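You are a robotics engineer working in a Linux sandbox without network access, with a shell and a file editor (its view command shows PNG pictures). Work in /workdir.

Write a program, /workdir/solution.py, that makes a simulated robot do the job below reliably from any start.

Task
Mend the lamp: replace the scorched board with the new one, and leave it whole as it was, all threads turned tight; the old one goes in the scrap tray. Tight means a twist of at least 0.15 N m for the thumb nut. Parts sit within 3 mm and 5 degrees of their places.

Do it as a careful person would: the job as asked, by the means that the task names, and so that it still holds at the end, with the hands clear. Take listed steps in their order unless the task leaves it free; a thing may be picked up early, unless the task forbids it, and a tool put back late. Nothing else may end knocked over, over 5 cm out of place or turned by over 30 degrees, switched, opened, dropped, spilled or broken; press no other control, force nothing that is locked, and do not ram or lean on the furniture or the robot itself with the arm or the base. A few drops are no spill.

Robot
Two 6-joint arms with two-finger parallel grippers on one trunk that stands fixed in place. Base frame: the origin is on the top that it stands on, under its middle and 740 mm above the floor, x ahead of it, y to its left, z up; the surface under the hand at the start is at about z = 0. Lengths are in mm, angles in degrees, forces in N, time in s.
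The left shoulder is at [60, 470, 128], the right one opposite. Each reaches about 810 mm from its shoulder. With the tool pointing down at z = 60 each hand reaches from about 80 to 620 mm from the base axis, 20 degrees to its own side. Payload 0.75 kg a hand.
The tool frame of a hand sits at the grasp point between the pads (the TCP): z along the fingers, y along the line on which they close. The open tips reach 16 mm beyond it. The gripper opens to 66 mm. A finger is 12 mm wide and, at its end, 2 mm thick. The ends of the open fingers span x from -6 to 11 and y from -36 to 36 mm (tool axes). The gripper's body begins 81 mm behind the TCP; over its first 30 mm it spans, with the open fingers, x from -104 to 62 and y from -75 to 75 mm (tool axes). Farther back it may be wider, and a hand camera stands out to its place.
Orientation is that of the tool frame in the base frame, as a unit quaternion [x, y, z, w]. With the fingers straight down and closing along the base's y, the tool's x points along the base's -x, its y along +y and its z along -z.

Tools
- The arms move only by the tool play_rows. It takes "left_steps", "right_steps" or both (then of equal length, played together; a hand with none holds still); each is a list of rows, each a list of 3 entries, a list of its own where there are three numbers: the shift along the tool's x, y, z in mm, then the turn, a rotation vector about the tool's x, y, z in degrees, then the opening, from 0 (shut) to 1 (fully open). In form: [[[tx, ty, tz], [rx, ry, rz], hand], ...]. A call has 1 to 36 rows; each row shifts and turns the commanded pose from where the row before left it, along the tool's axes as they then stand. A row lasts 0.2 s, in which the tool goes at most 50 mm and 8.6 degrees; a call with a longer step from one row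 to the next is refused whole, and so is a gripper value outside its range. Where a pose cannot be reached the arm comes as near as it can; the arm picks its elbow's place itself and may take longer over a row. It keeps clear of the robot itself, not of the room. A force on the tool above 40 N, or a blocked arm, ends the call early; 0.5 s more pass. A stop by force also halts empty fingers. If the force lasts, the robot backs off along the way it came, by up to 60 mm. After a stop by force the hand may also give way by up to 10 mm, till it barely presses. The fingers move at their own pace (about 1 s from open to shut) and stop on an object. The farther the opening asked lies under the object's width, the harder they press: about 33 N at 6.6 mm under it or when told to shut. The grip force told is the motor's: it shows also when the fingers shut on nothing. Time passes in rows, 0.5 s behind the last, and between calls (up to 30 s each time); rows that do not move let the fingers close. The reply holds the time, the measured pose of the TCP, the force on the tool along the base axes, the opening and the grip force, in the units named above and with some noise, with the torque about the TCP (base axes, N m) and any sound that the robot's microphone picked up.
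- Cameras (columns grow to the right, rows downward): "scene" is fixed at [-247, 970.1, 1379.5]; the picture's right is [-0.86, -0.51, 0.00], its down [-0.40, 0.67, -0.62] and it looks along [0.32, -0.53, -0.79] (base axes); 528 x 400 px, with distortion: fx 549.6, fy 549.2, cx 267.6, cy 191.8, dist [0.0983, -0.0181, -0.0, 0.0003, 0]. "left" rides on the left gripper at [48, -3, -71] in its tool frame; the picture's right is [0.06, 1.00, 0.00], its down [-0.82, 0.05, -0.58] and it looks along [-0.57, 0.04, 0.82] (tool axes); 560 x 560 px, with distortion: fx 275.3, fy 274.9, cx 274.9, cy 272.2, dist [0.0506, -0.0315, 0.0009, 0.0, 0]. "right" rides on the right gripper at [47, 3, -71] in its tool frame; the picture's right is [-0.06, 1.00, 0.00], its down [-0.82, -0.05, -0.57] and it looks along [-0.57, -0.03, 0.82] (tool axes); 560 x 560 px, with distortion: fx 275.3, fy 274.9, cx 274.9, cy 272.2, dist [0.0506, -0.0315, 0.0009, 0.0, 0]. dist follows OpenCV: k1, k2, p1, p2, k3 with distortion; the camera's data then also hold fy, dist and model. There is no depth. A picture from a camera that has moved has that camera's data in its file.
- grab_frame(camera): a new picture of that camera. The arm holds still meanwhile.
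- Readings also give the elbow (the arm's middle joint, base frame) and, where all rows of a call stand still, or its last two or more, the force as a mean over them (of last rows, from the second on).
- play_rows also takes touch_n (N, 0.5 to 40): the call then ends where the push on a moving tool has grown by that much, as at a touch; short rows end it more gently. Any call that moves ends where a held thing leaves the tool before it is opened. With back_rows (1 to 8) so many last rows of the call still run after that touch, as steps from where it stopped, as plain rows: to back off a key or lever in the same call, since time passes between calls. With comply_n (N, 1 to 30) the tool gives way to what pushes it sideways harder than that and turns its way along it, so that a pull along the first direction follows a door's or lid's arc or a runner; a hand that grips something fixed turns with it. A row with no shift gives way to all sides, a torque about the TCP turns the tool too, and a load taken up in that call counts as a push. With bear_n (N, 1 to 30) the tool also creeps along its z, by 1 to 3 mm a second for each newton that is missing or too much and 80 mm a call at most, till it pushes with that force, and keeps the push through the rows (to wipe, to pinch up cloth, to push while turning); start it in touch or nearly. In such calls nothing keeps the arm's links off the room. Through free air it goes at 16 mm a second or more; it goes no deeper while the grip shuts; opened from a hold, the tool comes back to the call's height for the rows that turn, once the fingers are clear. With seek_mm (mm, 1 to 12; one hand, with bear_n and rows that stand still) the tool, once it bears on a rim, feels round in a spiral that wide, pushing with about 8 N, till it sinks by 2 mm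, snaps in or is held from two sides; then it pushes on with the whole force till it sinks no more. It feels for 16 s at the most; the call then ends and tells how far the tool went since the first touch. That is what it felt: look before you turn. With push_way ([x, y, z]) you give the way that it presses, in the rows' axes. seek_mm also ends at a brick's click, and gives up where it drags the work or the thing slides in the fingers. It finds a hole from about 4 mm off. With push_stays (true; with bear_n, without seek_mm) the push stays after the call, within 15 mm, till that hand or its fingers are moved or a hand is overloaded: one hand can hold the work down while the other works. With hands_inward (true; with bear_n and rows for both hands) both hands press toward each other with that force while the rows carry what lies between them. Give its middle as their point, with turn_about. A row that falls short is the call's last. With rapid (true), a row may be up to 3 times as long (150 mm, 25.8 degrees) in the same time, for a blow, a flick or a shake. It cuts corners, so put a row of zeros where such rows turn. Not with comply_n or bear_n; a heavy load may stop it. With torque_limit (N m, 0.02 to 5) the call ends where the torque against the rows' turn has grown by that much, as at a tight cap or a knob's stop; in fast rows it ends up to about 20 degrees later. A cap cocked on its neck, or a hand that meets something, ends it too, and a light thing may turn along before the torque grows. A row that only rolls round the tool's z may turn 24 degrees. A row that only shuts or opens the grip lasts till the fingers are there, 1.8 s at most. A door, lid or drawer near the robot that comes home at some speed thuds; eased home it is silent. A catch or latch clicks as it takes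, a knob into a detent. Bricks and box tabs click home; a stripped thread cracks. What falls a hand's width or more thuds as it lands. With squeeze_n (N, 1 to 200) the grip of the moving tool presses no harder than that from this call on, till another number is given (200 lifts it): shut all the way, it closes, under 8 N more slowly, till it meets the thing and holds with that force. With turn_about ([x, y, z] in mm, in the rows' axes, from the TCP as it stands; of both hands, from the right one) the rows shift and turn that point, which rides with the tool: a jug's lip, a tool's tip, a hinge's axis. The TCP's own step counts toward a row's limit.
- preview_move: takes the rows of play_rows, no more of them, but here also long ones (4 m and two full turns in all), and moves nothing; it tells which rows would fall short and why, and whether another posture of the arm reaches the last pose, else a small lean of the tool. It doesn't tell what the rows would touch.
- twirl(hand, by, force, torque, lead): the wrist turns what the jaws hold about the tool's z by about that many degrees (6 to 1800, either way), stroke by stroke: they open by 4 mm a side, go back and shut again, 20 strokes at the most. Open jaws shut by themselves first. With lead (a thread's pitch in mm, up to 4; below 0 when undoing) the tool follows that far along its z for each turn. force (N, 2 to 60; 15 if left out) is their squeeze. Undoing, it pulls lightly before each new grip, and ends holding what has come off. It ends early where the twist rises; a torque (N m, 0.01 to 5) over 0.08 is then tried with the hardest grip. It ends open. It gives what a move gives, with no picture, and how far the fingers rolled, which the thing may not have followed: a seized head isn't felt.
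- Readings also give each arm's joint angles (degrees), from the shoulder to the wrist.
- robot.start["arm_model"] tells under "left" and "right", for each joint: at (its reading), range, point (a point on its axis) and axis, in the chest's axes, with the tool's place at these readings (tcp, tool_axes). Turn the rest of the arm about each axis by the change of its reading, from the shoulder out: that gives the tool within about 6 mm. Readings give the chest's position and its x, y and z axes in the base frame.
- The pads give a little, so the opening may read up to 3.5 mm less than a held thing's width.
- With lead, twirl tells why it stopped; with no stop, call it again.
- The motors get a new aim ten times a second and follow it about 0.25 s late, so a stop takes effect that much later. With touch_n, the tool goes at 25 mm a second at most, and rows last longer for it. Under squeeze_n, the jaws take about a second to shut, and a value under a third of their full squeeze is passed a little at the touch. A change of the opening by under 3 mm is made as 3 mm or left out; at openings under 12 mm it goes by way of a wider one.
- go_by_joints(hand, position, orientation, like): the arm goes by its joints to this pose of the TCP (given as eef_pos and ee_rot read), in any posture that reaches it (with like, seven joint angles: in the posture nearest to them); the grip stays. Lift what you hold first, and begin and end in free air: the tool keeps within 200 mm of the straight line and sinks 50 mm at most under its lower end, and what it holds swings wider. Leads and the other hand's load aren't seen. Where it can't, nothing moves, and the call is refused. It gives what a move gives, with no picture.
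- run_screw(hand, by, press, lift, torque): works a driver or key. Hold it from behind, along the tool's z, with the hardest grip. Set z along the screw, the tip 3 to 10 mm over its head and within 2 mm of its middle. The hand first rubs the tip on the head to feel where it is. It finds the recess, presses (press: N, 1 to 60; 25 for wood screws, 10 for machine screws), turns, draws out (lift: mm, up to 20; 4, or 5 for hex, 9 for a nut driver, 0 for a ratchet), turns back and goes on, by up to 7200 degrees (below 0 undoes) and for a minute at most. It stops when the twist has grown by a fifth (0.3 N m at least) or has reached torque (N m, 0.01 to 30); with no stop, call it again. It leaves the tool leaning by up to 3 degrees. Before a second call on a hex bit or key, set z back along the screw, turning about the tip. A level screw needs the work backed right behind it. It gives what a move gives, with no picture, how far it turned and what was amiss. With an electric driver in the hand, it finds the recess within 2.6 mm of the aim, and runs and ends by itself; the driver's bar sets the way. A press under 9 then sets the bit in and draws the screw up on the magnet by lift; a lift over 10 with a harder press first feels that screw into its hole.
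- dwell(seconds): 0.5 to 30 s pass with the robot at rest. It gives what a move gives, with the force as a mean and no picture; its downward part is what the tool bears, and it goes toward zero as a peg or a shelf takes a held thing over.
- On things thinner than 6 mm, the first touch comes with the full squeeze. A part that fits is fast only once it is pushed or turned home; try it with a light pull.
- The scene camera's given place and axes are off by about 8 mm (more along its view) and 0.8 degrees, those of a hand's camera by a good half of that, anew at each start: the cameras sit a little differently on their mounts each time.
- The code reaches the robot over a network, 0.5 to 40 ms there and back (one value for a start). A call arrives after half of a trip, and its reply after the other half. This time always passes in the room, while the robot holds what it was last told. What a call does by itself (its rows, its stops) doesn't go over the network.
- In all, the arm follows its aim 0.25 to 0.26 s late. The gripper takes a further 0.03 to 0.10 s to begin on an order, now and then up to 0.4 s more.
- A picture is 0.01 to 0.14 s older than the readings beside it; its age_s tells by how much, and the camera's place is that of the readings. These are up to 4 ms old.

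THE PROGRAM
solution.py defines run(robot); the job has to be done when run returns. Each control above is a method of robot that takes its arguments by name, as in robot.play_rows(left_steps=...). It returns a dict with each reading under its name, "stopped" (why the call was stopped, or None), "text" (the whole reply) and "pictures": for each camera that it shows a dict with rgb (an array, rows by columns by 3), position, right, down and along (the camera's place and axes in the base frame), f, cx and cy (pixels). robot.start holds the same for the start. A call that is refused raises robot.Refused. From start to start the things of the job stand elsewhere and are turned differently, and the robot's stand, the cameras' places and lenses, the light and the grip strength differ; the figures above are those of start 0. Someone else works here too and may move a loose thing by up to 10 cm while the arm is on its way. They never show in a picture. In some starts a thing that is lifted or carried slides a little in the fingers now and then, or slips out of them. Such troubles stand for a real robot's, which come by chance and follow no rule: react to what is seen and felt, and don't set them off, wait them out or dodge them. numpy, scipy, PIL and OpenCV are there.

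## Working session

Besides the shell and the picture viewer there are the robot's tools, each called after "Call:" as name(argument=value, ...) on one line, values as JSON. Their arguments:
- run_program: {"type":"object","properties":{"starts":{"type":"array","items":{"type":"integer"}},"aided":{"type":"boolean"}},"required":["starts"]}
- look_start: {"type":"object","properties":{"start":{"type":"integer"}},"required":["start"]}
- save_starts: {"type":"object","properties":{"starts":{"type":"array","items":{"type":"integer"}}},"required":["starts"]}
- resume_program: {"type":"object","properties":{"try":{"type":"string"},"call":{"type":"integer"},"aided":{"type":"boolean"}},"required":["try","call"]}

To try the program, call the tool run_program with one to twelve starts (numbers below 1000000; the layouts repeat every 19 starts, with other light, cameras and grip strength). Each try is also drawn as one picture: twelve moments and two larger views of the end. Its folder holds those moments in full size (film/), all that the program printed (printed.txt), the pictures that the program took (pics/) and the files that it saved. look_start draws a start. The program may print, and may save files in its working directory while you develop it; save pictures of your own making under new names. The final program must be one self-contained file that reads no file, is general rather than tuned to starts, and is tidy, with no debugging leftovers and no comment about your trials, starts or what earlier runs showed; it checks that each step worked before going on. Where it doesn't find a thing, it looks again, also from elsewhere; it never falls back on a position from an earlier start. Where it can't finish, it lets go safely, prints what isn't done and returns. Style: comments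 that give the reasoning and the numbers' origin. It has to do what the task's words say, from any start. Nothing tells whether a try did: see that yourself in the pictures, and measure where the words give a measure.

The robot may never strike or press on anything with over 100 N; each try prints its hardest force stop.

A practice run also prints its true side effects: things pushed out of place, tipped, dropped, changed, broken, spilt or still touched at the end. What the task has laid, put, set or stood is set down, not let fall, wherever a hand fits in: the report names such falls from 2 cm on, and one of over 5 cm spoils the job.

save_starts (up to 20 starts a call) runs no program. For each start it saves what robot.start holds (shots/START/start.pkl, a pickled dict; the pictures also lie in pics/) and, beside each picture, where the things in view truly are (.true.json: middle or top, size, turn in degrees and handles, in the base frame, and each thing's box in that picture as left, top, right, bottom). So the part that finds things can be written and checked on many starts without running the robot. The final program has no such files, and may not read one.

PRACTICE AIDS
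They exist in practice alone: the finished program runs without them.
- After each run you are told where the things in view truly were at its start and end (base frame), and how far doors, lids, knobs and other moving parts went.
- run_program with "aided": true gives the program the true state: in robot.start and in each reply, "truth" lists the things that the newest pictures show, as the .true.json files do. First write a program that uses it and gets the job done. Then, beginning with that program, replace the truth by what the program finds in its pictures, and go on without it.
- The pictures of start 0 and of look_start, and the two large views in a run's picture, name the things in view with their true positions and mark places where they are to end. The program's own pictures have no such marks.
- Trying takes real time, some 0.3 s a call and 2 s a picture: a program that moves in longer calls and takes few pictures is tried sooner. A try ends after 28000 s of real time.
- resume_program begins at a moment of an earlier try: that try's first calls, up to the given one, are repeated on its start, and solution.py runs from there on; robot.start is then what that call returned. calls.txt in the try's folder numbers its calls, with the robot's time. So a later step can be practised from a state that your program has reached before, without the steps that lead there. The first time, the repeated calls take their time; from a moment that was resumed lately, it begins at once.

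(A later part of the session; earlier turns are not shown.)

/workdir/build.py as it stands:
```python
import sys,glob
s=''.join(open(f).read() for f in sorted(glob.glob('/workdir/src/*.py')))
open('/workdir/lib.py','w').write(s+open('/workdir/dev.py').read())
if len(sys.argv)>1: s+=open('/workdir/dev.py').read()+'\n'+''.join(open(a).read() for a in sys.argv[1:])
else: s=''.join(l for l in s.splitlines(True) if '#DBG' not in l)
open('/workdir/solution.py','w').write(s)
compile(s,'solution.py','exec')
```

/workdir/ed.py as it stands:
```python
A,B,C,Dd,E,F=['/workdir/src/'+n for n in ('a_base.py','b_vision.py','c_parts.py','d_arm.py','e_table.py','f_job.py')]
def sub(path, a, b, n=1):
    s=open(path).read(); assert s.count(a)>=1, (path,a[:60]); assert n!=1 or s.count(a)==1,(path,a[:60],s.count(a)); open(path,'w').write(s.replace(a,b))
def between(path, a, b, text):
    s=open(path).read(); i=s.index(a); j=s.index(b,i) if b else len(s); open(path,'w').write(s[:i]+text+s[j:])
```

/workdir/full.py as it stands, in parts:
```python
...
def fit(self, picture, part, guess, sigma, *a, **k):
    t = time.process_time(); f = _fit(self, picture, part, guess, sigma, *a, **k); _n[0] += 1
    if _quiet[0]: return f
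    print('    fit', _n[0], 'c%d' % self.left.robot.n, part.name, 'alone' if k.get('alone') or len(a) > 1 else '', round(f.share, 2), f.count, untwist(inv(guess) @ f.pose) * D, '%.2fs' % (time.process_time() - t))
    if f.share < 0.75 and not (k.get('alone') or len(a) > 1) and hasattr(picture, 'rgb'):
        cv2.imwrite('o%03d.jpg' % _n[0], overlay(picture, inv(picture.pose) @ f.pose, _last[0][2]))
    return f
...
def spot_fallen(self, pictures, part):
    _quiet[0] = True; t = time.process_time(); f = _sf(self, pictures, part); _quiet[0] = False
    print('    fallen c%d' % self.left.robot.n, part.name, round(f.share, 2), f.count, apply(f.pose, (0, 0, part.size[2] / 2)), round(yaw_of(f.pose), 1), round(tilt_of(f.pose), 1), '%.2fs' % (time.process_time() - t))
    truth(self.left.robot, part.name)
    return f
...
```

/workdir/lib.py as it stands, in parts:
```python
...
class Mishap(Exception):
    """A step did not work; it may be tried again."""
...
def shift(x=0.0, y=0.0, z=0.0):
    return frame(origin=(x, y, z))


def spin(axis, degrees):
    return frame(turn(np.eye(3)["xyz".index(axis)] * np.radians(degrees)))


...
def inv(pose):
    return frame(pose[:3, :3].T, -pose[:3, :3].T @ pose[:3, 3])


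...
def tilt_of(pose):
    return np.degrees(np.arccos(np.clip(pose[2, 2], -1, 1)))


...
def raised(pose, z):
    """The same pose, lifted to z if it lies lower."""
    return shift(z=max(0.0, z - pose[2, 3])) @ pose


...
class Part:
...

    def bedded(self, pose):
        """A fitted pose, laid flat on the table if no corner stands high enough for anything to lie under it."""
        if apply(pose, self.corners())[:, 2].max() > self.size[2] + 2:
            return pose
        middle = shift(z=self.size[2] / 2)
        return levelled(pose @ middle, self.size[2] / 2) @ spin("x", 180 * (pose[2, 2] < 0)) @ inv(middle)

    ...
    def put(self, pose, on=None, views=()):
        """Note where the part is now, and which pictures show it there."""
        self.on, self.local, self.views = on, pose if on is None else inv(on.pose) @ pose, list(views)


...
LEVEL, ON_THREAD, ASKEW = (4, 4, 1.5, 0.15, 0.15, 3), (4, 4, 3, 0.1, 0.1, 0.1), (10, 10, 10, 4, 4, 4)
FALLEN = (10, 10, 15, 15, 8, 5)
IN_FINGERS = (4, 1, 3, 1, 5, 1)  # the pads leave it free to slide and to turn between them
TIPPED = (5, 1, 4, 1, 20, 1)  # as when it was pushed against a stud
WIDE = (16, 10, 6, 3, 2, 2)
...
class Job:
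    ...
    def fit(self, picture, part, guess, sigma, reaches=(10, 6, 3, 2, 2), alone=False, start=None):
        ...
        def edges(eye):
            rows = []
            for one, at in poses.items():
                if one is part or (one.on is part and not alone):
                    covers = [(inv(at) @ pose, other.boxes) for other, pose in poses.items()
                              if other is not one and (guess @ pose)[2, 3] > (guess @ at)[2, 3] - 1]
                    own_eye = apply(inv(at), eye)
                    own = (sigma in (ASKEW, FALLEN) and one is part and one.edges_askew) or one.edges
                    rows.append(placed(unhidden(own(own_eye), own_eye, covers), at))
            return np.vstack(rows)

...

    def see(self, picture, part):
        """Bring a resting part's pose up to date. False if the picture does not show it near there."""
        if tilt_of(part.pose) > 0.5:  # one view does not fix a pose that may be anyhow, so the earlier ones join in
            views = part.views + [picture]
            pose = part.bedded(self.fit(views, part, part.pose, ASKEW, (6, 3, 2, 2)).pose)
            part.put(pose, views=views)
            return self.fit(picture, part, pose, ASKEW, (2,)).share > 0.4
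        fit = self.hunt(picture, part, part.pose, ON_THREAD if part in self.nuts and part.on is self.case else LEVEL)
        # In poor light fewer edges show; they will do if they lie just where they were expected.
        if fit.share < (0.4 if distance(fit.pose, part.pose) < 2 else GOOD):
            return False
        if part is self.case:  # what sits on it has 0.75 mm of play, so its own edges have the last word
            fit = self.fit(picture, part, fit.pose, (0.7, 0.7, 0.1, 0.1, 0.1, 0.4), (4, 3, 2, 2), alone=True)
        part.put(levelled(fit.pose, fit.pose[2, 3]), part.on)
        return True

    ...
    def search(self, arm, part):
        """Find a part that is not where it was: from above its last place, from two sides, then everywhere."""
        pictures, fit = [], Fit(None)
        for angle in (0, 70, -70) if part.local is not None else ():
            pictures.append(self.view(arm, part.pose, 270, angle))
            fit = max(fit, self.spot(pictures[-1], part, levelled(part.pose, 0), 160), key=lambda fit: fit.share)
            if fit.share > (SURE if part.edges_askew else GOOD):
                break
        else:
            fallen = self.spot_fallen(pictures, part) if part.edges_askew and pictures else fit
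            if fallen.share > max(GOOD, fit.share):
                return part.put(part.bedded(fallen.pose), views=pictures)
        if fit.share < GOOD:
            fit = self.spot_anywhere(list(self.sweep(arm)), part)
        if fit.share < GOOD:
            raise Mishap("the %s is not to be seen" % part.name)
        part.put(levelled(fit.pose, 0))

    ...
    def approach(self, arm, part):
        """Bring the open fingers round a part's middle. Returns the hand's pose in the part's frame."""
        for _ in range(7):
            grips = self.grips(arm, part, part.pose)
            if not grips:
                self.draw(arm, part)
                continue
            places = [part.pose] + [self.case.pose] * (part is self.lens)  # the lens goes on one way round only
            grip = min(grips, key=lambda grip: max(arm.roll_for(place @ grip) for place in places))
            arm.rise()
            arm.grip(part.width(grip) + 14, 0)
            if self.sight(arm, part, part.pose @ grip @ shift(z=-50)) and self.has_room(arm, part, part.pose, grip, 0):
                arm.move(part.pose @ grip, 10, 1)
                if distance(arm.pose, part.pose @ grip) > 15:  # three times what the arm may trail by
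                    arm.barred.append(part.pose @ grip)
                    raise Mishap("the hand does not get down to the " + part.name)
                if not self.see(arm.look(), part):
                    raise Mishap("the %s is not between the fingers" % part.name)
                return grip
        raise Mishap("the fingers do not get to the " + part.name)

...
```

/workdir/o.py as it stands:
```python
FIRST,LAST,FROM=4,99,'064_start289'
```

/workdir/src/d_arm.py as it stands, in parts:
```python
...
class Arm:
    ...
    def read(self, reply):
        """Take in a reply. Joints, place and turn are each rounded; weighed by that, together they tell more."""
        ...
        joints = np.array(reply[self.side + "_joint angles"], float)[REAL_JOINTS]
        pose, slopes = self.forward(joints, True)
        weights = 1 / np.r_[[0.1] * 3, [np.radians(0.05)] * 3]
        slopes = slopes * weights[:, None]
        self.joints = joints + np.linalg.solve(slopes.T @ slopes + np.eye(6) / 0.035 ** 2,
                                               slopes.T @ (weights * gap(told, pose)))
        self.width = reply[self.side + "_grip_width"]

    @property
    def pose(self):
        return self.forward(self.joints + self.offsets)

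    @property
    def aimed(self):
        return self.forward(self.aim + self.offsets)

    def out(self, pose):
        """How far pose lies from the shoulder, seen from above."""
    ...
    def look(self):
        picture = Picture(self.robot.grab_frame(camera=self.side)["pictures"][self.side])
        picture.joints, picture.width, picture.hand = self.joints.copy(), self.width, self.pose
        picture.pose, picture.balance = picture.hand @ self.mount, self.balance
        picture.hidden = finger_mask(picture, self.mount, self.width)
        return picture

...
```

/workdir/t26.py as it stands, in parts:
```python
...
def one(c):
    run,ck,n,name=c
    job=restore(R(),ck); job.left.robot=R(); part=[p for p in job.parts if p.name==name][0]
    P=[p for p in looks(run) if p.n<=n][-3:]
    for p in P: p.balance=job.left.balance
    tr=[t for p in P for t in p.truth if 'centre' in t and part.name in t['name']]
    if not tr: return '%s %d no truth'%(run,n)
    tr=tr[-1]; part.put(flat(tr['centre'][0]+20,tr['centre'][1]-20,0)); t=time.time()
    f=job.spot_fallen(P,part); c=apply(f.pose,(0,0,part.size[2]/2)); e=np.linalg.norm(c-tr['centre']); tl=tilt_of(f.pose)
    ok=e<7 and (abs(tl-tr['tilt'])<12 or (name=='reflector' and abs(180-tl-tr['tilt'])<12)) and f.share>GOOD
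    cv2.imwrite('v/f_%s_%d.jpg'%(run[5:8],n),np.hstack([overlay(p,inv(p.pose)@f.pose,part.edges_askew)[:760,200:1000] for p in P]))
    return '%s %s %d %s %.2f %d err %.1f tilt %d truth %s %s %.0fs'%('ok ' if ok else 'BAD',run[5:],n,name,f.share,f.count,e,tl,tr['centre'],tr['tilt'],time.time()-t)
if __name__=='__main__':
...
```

View /workdir/v/a.png

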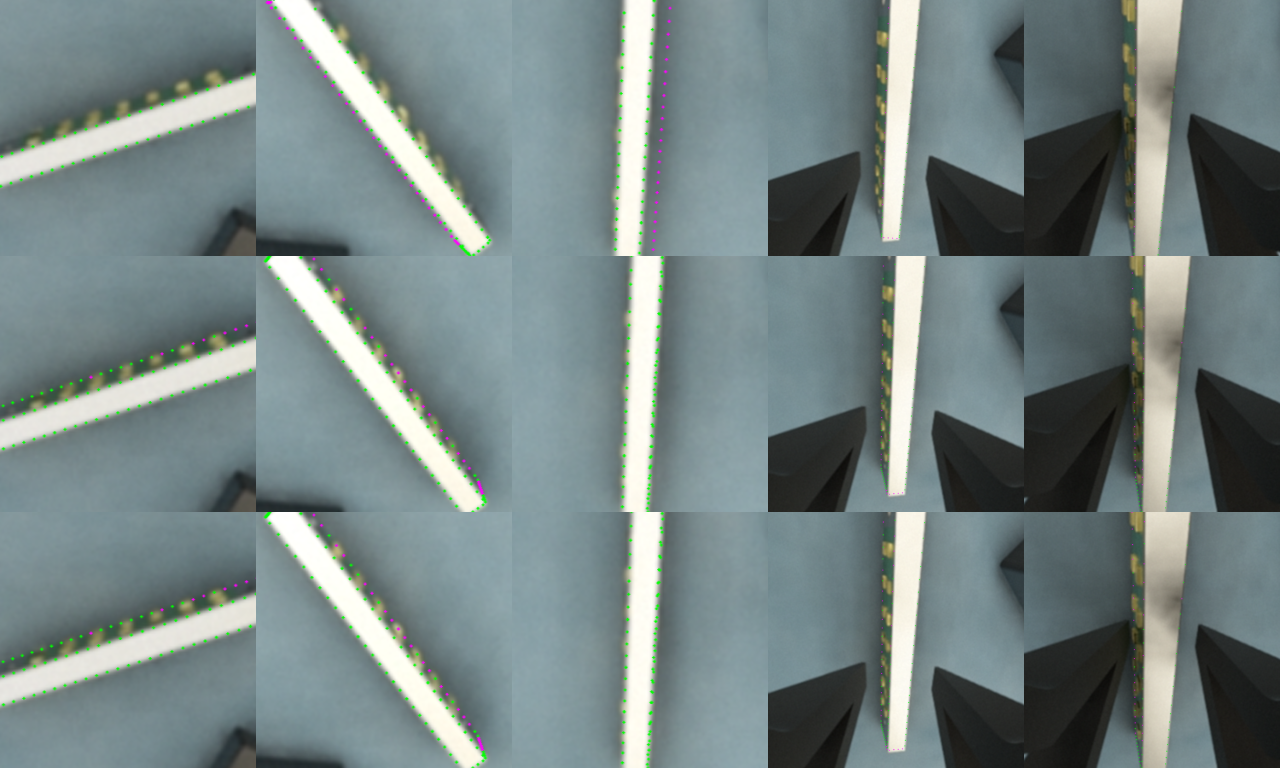

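```bash
cd /workdir && python3 - <<'E'
from ed import *
between(C,'    def bedded(self, pose):','    @property\n    def pose','')
sub(F,'''FALLEN = (10, 10, 15, 15, 8, 5)
''','''FALLEN, ON_A_FACE = (10, 10, 15, 15, 8, 5), (10, 10, 10, 0.15, 4, 4)
''')
sub(F,'sigma in (ASKEW, FALLEN) and','sigma in (ASKEW, FALLEN, ON_A_FACE) and')
sub(F,'''    def see(self, picture, part):
''','''    def fit_fallen(self, pictures, part, guess):
        """The pose of a part that lies anyhow.

        Pictures tell its roll poorly, so if it fits about as well flat on one of its faces, that is how it lies."""
        free = self.fit(pictures, part, guess, ASKEW, (6, 3, 2, 2))
        roll = np.degrees(np.arctan2(*free.pose[2, 1:3]))
        face, middle = 90 * round(roll / 90), shift(z=part.size[2] / 2)
        resting = self.fit(pictures, part, free.pose @ middle @ spin("x", face - roll) @ inv(middle), ON_A_FACE, WIDE)
        if resting.share < free.share - 0.05:
            return free.pose
        return raised(resting.pose @ middle, part.size[1 if face % 180 else 2] / 2) @ inv(middle)  # not into the table

    def see(self, picture, part):
''')
sub(F,'''            pose = part.bedded(self.fit(views, part, part.pose, ASKEW, (6, 3, 2, 2)).pose)
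            part.put(pose, views=views)
            return self.fit(picture, part, pose, ASKEW, (2,)).share > 0.4
''','''            part.put(self.fit_fallen(views, part, part.pose), views=views)
            return self.fit(picture, part, part.pose, ASKEW, (6, 2)).share > 0.4
''')
sub(F,'''return part.put(part.bedded(fallen.pose), views=pictures)''','''return part.put(self.fit_fallen(pictures, part, fallen.pose), views=pictures)''')
sub(F,'''                if not self.see(arm.look(), part):
                    raise Mishap("the %s is not between the fingers" % part.name)
                return grip
''','''                # A fallen part may show too few edges from so close; the fingers will tell if it is there.
                if not self.see(arm.look(), part) and not part.views:
                    raise Mishap("the %s is not between the fingers" % part.name)
                return grip
''')
s=open('t26.py').read()
s=s.replace("f=job.spot_fallen(P,part); c=","f=job.spot_fallen(P,part); t0=tilt_of(f.pose); f.pose=job.fit_fallen(P,part,f.pose); c=").replace("tilt %d truth","tilt %d->%d truth").replace("e,tl,tr['centre']","e,t0,round(tl),tr['centre']")
open('t26.py','w').write(s)
E
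python3 build.py full.py; timeout 570 python3 t26.py 065 04 | cut -c1-130
```

```text
BAD 040_start209 572 new board 0.83 359 err 113.6 tilt 179->179 truth [385.0, 58.0, 99.0] 0 12s
ok  040_start209 746 new board 0.83 990 err 3.7 tilt 3->4 truth [344.0, 127.0, 42.0] 3 13s
ok  040_start209 783 new board 0.83 1027 err 3.7 tilt 16->16 truth [383.0, 158.0, 58.0] 17 13s
ok  040_start209 817 new board 0.69 307 err 3.5 tilt 78->90 truth [404.0, 62.0, 15.0] 90 13s
ok  040_start209 979 new board 0.93 1080 err 3.6 tilt 0->0 truth [321.0, 13.0, 38.0] 0 13s
BAD 041_start209 1087 new board 0.85 350 err 114.2 tilt 178->179 truth [362.0, 26.0, 99.0] 0 12s
ok  041_start209 1180 new board 0.88 1045 err 3.5 tilt 1->1 truth [353.0, 129.0, 38.0] 0 14s
ok  041_start209 1213 new board 0.88 1025 err 3.0 tilt 1->0 truth [334.0, 127.0, 38.0] 0 12s
ok  041_start209 1248 new board 0.96 1102 err 3.3 tilt 2->0 truth [367.0, 195.0, 38.0] 0 13s
ok  041_start209 1306 new board 0.86 1017 err 3.6 tilt 0->0 truth [343.0, 139.0, 38.0] 0 12s
ok  041_start209 1341 new board 0.90 1064 err 3.8 tilt 1->0 truth [362.0, 77.0, 38.0] 0 13s
ok  041_start209 1374 new board 0.91 349 err 2.4 tilt 179->180 truth [328.0, 209.0, 6.0] 180 13s
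ok  041_start209 1466 new board 0.96 1106 err 3.4 tilt 1->0 truth [385.0, 227.0, 38.0] 0 13s
ok  041_start209 1518 new board 0.90 1040 err 4.0 tilt 10->8 truth [391.0, 117.0, 41.0] 12 13s
BAD 042_start202 469 lens 0.97 483 err 118.8 tilt 177->178 truth [342.0, 249.0, 101.0] 0 20s
BAD 043_start202 752 lens 0.98 651 err 9.8 tilt 44->44 truth [438.0, 162.0, 24.0] 44 19s
ok  043_start202 843 lens 0.97 507 err 5.3 tilt 178->180 truth [223.0, 131.0, 8.0] 180 20s
ok  043_start202 925 lens 0.97 541 err 4.9 tilt 179->180 truth [184.0, 87.0, 8.0] 180 19s
BAD 043_start202 1063 lens 0.98 761 err 8.4 tilt 1->0 truth [339.0, 141.0, 58.0] 0 19s
ok  044_start202 1264 lens 0.97 516 err 6.7 tilt 178->180 truth [260.0, 219.0, 8.0] 180 20s
ok  044_start202 1403 lens 0.97 557 err 5.0 tilt 179->180 truth [220.0, 149.0, 8.0] 180 20s
BAD 045_start209 346 scorched board 0.94 361 err 99.7 tilt 178->180 truth [255.0, -187.0, 98.0] 0 13s
BAD 045_start209 460 scorched board 0.89 1043 err 14.3 tilt 11->12 truth [325.0, -164.0, 24.0] 11 13s
BAD 045_start209 535 scorched board 0.95 1070 err 14.4 tilt 11->11 truth [339.0, -177.0, 23.0] 11 12s
BAD 045_start209 596 scorched board 0.89 1069 err 12.2 tilt 11->12 truth [278.0, -248.0, 24.0] 11 13s
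BAD 045_start209 683 scorched board 0.83 321 err 12.8 tilt 83->90 truth [272.0, -224.0, 19.0] 90 13s
BAD 045_start209 837 scorched board 0.86 1019 err 12.7 tilt 10->10 truth [316.0, -251.0, 23.0] 11 13s
BAD 046_start209 451 scorched board 0.78 982 err 12.8 tilt 10->10 truth [330.0, -246.0, 22.0] 10 13s
BAD 046_start209 532 scorched board 0.89 1026 err 13.2 tilt 10->10 truth [306.0, -251.0, 23.0] 11 13s
BAD 046_start209 606 scorched board 0.87 354 err 12.9 tilt 178->180 truth [398.0, -281.0, 6.0] 180 14s
ok  049_start228 356 new board 0.82 340 err 4.4 tilt 80->80 truth [238.0, 297.0, 15.0] 90 12s
ok  049_start235 350 lens 0.96 758 err 3.2 tilt 0->0 truth [304.0, 345.0, 26.0] 0 19s
BAD 065_start289 236 lens 0.86 510 err 9.1 tilt 177->179 truth [426.0, 203.0, 8.0] 180 18s
ok  065_start289 456 new board 0.82 337 err 3.5 tilt 77->90 truth [205.0, 265.0, 15.0] 90 11s
```

```bash
cd /workdir && ls && cat rs.sh && wc -l src/*.py
```

```text
build.py
cover.pkl
dev.py
dl.sh
dr.sh
dr2.sh
drop.py
drop2.py
ed.py
fit.py
fits.pkl
full.py
kin.py
lg.py
lib.py
mock.py
mont.py
mv.py
o.py
old
peeks.pkl
pics
pk.py
rs.sh
runs
sc1.py
shots
solution.py
src
start0
t1.py
t10.py
t11.py
t12.py
t13.py
t14.py
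t15.py
t16.py
t17.py
t18.py
t19.py
t2.py
t20.py
t21.py
t22.py
t23.py
t24.py
t25.py
t26.py
t27.py
t28.py
t29.py
t3.py
t30.py
t31.py
t32.py
t33.py
t34.py
t35.py
t36.py
t4.py
t5.py
t6.py
t7.py
t8.py
t9.py
v
x1.py
x10.py
x2.py
x3.py
x4.py
x5.py
x5lib.py
x6.py
x7.py
x8.py
x9.py
#!/bin/bash
# rs.sh try step : build for resuming, print the call number
echo "FIRST,LAST,FROM=$2,${3:-99},'$1'" > o.py; python3 build.py full.py o.py; grep "CHECKPOINT $2 " runs/$1/log.txt
  121 src/a_base.py
  256 src/b_vision.py
  170 src/c_parts.py
  296 src/d_arm.py
   83 src/e_table.py
  815 src/f_job.py
 1741 total
```

```bash
cd /workdir && cat src/a_base.py src/b_vision.py
```

```text
"""Mend the door lamp: replace its scorched board with the new one.

The lamp is a stack on two studs: case, board, reflector, lens and two thumb nuts. The left arm takes it apart,
lays the parts on bare table, and builds it up again round the new board. The right arm helps where the left
does not reach: at the scrap tray, and to slide a lamp that stands too far off, which is slid back at the end.

The holes have under 1 mm of play, while the arms' readings are off by millimetres and degrees. So each arm
first learns its camera's mount and its joints' offsets from its own pictures. From then on every part is
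placed by fitting a model of its edges to the hand camera's picture: before it is gripped, while it is held,
and after it is let go. A step whose check fails raises Mishap and is tried again from how things then stand.

Lengths are in mm and angles in degrees; a pose is a 4 x 4 matrix, in the base frame unless said otherwise.
"""
import contextlib
import itertools

import cv2
import numpy as np
from scipy.optimize import least_squares
from scipy.spatial.transform import Rotation


class Mishap(Exception):
    """A step did not work; it may be tried again."""


# ---------------------------------------------------------------- geometry

def turn(vector):
    return cv2.Rodrigues(np.array(vector, float))[0]


def rotvec(matrix):
    return Rotation.from_matrix(matrix).as_rotvec()


def frame(rotation=np.eye(3), origin=(0, 0, 0)):
    pose = np.eye(4)
    pose[:3, :3] = rotation
    pose[:3, 3] = origin
    return pose


def shift(x=0.0, y=0.0, z=0.0):
    return frame(origin=(x, y, z))


def spin(axis, degrees):
    return frame(turn(np.eye(3)["xyz".index(axis)] * np.radians(degrees)))


def flat(x, y, yaw, z=0.0):
    """The pose of something that lies level."""
    return shift(x, y, z) @ spin("z", yaw)


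def inv(pose):
    return frame(pose[:3, :3].T, -pose[:3, :3].T @ pose[:3, 3])


def apply(pose, points):
    return np.asarray(points, float) @ pose[:3, :3].T + pose[:3, 3]


def twist(six):
    return frame(turn(six[3:]), six[:3])


def untwist(pose):
    return np.r_[pose[:3, 3], rotvec(pose[:3, :3])]


def unit(v):
    return v / np.maximum(np.linalg.norm(v, axis=-1, keepdims=True), 1e-12)


def yaw_of(pose):
    return np.degrees(np.arctan2(pose[1, 0], pose[0, 0]))


def tilt_of(pose):
    return np.degrees(np.arccos(np.clip(pose[2, 2], -1, 1)))


def levelled(pose, z):
    return flat(pose[0, 3], pose[1, 3], yaw_of(pose), z)


def facing(origin, place, z, lean):
    """A frame at height z over place, its x pointing away from the point origin, its z leaning toward it."""
    out = place[:2, 3] - origin[:2]
    return flat(*place[:2, 3], np.degrees(np.arctan2(out[1], out[0])), z) @ spin("y", -lean)


def raised(pose, z):
    """The same pose, lifted to z if it lies lower."""
    return shift(z=max(0.0, z - pose[2, 3])) @ pose


def wrap(degrees, period=360.0):
    return (degrees + period / 2) % period - period / 2


def gap(goal, pose):
    """What is missing from pose to goal, along and about the base's axes (mm, radians)."""
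    return np.r_[goal[:3, 3] - pose[:3, 3], rotvec(goal[:3, :3] @ pose[:3, :3].T)]


def distance(a, b):
    return float(np.linalg.norm(a[:3, 3] - b[:3, 3]))


def apart(a, b):
    """Distance of two poses, seen from above."""
    return float(np.hypot(*(a[:2, 3] - b[:2, 3])))


TO_RADIANS = np.r_[1, 1, 1, [np.pi / 180] * 3]  # for three lengths and three angles

# Fingers straight down; the camera then looks along the +x of the frame that this is put on.
DOWN = spin("y", 180)


# ---------------------------------------------------------------- pictures

class Picture:
    """One camera picture, its lens and (as .pose) where the camera is believed to be."""

    def __init__(self, data):
        axes = np.array([data["right"], data["down"], data["along"]], float).T
        self.pose = frame(Rotation.from_matrix(axes).as_matrix(), data["position"])
        self.focal = np.array([data["f"], data.get("fy", data["f"])], float)
        self.centre = np.array([data["cx"], data["cy"]], float)
        self.dist = np.array(data.get("dist", np.zeros(5)), float)
        self.rgb = np.asarray(data["rgb"])
        self.smooth = cv2.GaussianBlur(self.rgb.astype(np.float32), (0, 0), 0.7)
        self.size = np.array(self.rgb.shape[1::-1])
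        self.hidden = np.zeros(self.rgb.shape[:2], np.uint8)
        self.balance = np.ones(3)

    def pixel(self, points):
        """Project points given in the camera's frame."""
        depth = np.maximum(points[..., 2], 1e-3)
        x, y = points[..., 0] / depth, points[..., 1] / depth
        k1, k2, p1, p2, k3 = self.dist
        r2 = np.minimum(x * x + y * y, 2.2)  # beyond the picture's corner the polynomial folds back
        gain = 1 + r2 * (k1 + r2 * (k2 + r2 * k3))
        bent = [x * gain + 2 * p1 * x * y + p2 * (r2 + 2 * x * x),
                y * gain + p1 * (r2 + 2 * y * y) + 2 * p2 * x * y]
        return np.stack(bent, -1) * self.focal + self.centre

    def shows(self, points):
        """Pixels of points in the camera's frame, and whether each is in the picture and not behind a finger."""
        pixels = self.pixel(points)
        ok = (points[..., 2] > 15) & (pixels > 3).all(-1) & (pixels < self.size - 4).all(-1)
        whole = np.clip(np.round(pixels), 0, self.size - 1).astype(int)
        return pixels, ok & (self.hidden[whole[..., 1], whole[..., 0]] == 0)

    def sample(self, pixels, image=None):
        pixels = np.clip(pixels, -9, 9999).astype(np.float32)
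        return cv2.remap(self.smooth if image is None else image, pixels[..., 0], pixels[..., 1],
                         cv2.INTER_LINEAR, borderMode=cv2.BORDER_REPLICATE)


# An edge is a row of 12 numbers: point, tangent, outward direction, and the way in RGB
# in which the inside differs from the outside (zeros: any way).
RED, YELLOW, PALE = (1, -0.5, -0.5), (0.5, 0.2, -0.7), (-0.3, 0.6, 0.6)
DARK, BRIGHT, ANY = (-0.3, -0.3, -0.5), (0.5, 0.3, 0.2), (0, 0, 0)


def edge_rows(points, tangent, outward, sense):
    return np.hstack([points] + [np.broadcast_to(v, points.shape) for v in (tangent, outward, sense)])


def line(start, end, outward, sense, pitch=3.0):
    start, end = np.array(start, float), np.array(end, float)
    count = max(2, int(np.linalg.norm(end - start) / pitch))
    points = start + (end - start) * ((np.arange(count) + 0.5) / count)[:, None]
    return edge_rows(points, unit(end - start), outward, sense)


def ring(centre, radius, sense, count=20):
    angle = (np.arange(count) + 0.5) * 2 * np.pi / count
    outward = np.c_[np.cos(angle), np.sin(angle), 0 * angle]
    return edge_rows(np.array(centre) + radius * outward, np.cross([0, 0, 1], outward), outward, sense)


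def outline(box, eye, sense, rounding=0.0, pitch=3.0):
    """The silhouette of a box (centre, half sizes) with rounded edges, as seen from eye."""
    centre, core = np.array(box[0], float), np.array(box[1], float) - rounding
    rows = [np.zeros((0, 12))]
    for a in range(3):
        along, b, c = np.eye(3)[a], (a + 1) % 3, (a + 2) % 3
        for side_b, side_c in ((-1, -1), (-1, 1), (1, -1), (1, 1)):
            middle = centre + np.eye(3)[b] * side_b * core[b] + np.eye(3)[c] * side_c * core[c]
            sight = (eye - middle) * (1 - along)
            lean = min(1.0, rounding / np.linalg.norm(sight))
            for hand in (-1, 1):
                outward = hand * np.cross(along, unit(sight)) * np.sqrt(1 - lean ** 2) + unit(sight) * lean
                if outward[b] * side_b > 0 and outward[c] * side_c > 0:
                    at = middle + rounding * outward
                    rows.append(line(at - along * core[a], at + along * core[a], outward, sense, pitch))
    return np.vstack(rows)


def crosses(eye, points, box, margin=0.0, beyond=False):
    """Whether the sight lines to points meet a box on their way (or, with beyond, anywhere)."""
    sight = points - eye
    sight = np.where(abs(sight) < 1e-9, 1e-9, sight)
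    half = np.array(box[1]) + margin
    near, far = (box[0] - half - eye) / sight, (box[0] + half - eye) / sight
    enter, leave = np.minimum(near, far).max(1), np.maximum(near, far).min(1)
    return (enter < leave) & (leave > 0) & (beyond | (enter < 1))


def covered(eye, points, covers, margin, beyond=False):
    """Which points lie behind any of the covers, each a pose and its boxes."""
    hidden = np.zeros(len(points), bool)
    for pose, boxes in covers:
        for box in boxes:
            hidden |= crosses(apply(inv(pose), eye), apply(inv(pose), points), box, margin, beyond)
    return hidden


def measure_edges(picture, pose, edges, reach):
    """Look across each visible model edge, reach pixels to either side, for the colour step that suits it.

    Returns those edges, the pixels found, the normals in the picture and a weight from 0 to 1."""
    pixels, ok = picture.shows(apply(pose, edges[:, :3]))
    edges, pixels = edges[ok], pixels[ok]
    if len(edges) == 0:
        return edges, pixels, pixels, np.zeros(0)
    tangent = unit(picture.pixel(apply(pose, edges[:, :3] + 0.1 * edges[:, 3:6])) - pixels)
    normal = tangent[:, ::-1] * [1, -1]
    outward = picture.pixel(apply(pose, edges[:, :3] + 0.1 * edges[:, 6:9])) - pixels
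    normal *= np.where((outward * normal).sum(1) < 0, -1, 1)[:, None]
    steps = np.arange(-reach - 1, reach + 1.01, 0.5)
    across = pixels[:, None] + steps[None, :, None] * normal[:, None]
    profile = sum(picture.sample(across + k * tangent[:, None]) for k in (-1.2, 0, 1.2)) / 3
    slope, steps = profile[:, :-2] - profile[:, 2:], steps[1:-1]
    sense = edges[:, 9:12]
    score = np.where(sense.any(1)[:, None], np.einsum("nmc,nc->nm", slope, sense),
                     np.linalg.norm(slope, axis=2) / np.sqrt(3))
    peak = np.zeros(score.shape, bool)
    peak[:, 1:-1] = (score[:, 1:-1] >= score[:, :-2]) & (score[:, 1:-1] > score[:, 2:])
    merit = np.sqrt(np.maximum(score, 0)) * np.exp(-0.5 * (steps / (0.8 * reach)) ** 2)
    best = np.clip(np.argmax(np.where(peak, merit, -1), 1), 1, len(steps) - 2)
    each = np.arange(len(edges))
    left, top, right = score[each, best - 1], score[each, best], score[each, best + 1]
    offset = steps[best] + 0.25 * np.clip((left - right) / np.minimum(left - 2 * top + right, -1e-6), -1, 1)
    # Grain makes steps of about 2 grey levels per pixel; from 12 on an edge counts fully.
    weight = np.where(peak[each, best], np.clip((top - 2) / 10, 0, 1), 0)
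    return edges, pixels + offset[:, None] * normal, normal, weight


GOOD, SURE = 0.6, 0.85  # a fit is believed from the first share on; in clear view true ones pass the second


class Fit:
    """A fitted pose, the share of its edges that the pictures bear out, and how firmly they pin it."""

    def __init__(self, pose, share=0.0, count=0, firmness=np.zeros((6, 6))):
        self.pose, self.share, self.count, self.firmness = pose, share, count, firmness

    def __lt__(self, other):
        return self.share * self.count < other.share * other.count


def fit_pose(sights, guess, sigma, reaches=(10, 6, 3, 2, 2), start=None):
    """Lay a body's model edges on those in pictures.

    sights: (picture, the camera's pose, edges as a function of the eye in the body's frame).
    sigma says how far the body may lie off the guess: mm along and degrees about its own axes."""
    prior = np.diag(1 / (sigma * TO_RADIANS) ** 2)
    pose = guess if start is None else start
    for reach in reaches:
        found = []
        for picture, camera, edges in sights:
            seen = inv(camera) @ pose
            found.append(measure_edges(picture, seen, edges(inv(seen)[:3, 3]), reach))
        weight = np.concatenate([f[3] for f in found])
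        if len(weight) < 8:
            return Fit(pose)

        def misses(at):
            return np.concatenate([((pixels - picture.pixel(apply(inv(camera) @ at, rows[:, :3]))) * normal).sum(1)
                                   for (picture, camera, _), (rows, pixels, normal, _) in zip(sights, found)])

        miss = misses(pose)
        slopes = np.stack([(miss - misses(pose @ twist(np.eye(6)[k] * step))) / step
                           for k, step in enumerate([1e-2] * 3 + [1e-4] * 3)], 1)
        for round_ in range(4):
            scale = max(0.5, reach / (2 + round_))
            trust = weight / (1 + (miss / scale) ** 2) ** 2 / (2 * scale) ** 2
            firmness = slopes.T @ (slopes * trust[:, None])
            pull = slopes.T @ (trust * miss) + prior @ untwist(inv(pose) @ guess)
            pose = pose @ twist(np.linalg.solve(firmness + prior, pull))
            miss = misses(pose)
    # Play between parts and glare on white ones put an edge up to 0.9 mm off: 1 to 2 pixels, by its distance.
    # A long part still matches most of its edges when it is off lengthwise, so x and y are judged apart.
    good = (abs(miss) < np.clip(0.9 * np.linalg.norm(slopes[:, :3], axis=1), 1, 2)) & (weight > 0.25)
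    bearing = 1 - np.vstack([f[0] for f in found])[:, 3:5] ** 2
    share = float((good @ bearing / (bearing.sum(0) + 1)).min())
    return Fit(pose, share, int((good & (abs(miss) < 1)).sum()), firmness)


def from_above(picture, pose, half, step):
    """The picture as it lies on the xy plane of pose: balanced colours, where they are known, and the points."""
    x, y = np.meshgrid(np.arange(-half[0], half[0] + step / 2, step), np.arange(-half[1], half[1] + step / 2, step))
    points = apply(pose, np.stack([x, y, 0 * x], -1))
    pixels, known = picture.shows(apply(inv(picture.pose), points))
    return picture.sample(pixels) * picture.balance, known, points


# Each camera's brightness and cast are balanced so that the blue-grey table top reads as this.
TABLE_RGB = np.array([128.0, 150.0, 160.0])


def balance_of(picture):
    """The gains for a camera, from what is bluish in its picture: under any cast, only the table is."""
    colours = picture.smooth[:picture.size[1] // 2].reshape(-1, 3)
    table = colours[(colours[:, 2] > 1.1 * colours[:, 0]) & (colours[:, 1] > 60)]
    return TABLE_RGB / np.median(table, 0) if len(table) > 0.05 * len(colours) else np.ones(3)


def is_table(r, g, b):
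    return (r < 0.925 * g) & (b > 0.98 * g) & (g > 40)


def is_other(r, g, b):
    return ~is_table(r, g, b)


def is_red(r, g, b):
    return (r - g > 0.16 * r + 6) & (g - b < 0.6 * (r - g))


def is_green(r, g, b):
    return (g - r > 0.1 * g + 3) & (g - b > 0.1 * g + 3)


def is_yellow(r, g, b):
    return (g - b > 0.3 * r + 6) & (r > g)


def is_white(r, g, b):
    return (r > 0.925 * g) & (b > 0.8 * r) & (g > 120)


def find_patch(pictures, colour, boxes, around, span, yaws, covers):
    """Where a level patch of one colour, shaped like the boxes from above, lies within span of the pose around.

    Returns the pose and a score: 1 where all of it is seen in that colour and none of its surroundings."""
    half = np.max([np.abs(centre) + half for centre, half in boxes], 0)[:2]
    step = float(np.clip(half[1] / 5, 2, 4))
    votes = []
    for picture in pictures:
        rgb, known, points = from_above(picture, around, [span + half[0] + 12] * 2, step)
        known[known] = ~covered(picture.pose[:3, 3], points[known], covers, 2.0, True)
        suits = colour(*np.moveaxis(rgb, -1, 0))
        votes.append([known & suits, known & ~suits])
    coloured, other = np.mean(votes, 0, np.float32)
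    radius = int(np.linalg.norm(half + 12) / step)
    x, y = np.meshgrid(*[np.arange(-radius, radius + 1) * step] * 2)
    far = np.linalg.norm(points[..., :2] - around[:2, 3], axis=-1) > span
    best = (around, -1.0)
    for yaw in yaws:
        own = apply(spin("z", -yaw), np.stack([x, y, 0 * x], -1))
        out = np.min([(abs(own - centre) - half)[..., :2].max(-1) for centre, half in boxes], 0)
        inside, rim = (out <= 0).astype(np.float32), ((out > 0) & (out < 12)).astype(np.float32)
        score = (cv2.filter2D(coloured, -1, inside - rim, borderType=cv2.BORDER_CONSTANT)
                 - 0.5 * cv2.filter2D(other, -1, inside, borderType=cv2.BORDER_CONSTANT)) / inside.sum()
        score[far] = -1
        at = np.unravel_index(np.argmax(score), score.shape)
        if score[at] > best[1]:
            best = (frame(around[:3, :3], points[at]) @ spin("z", yaw), float(score[at]))
    return best
```

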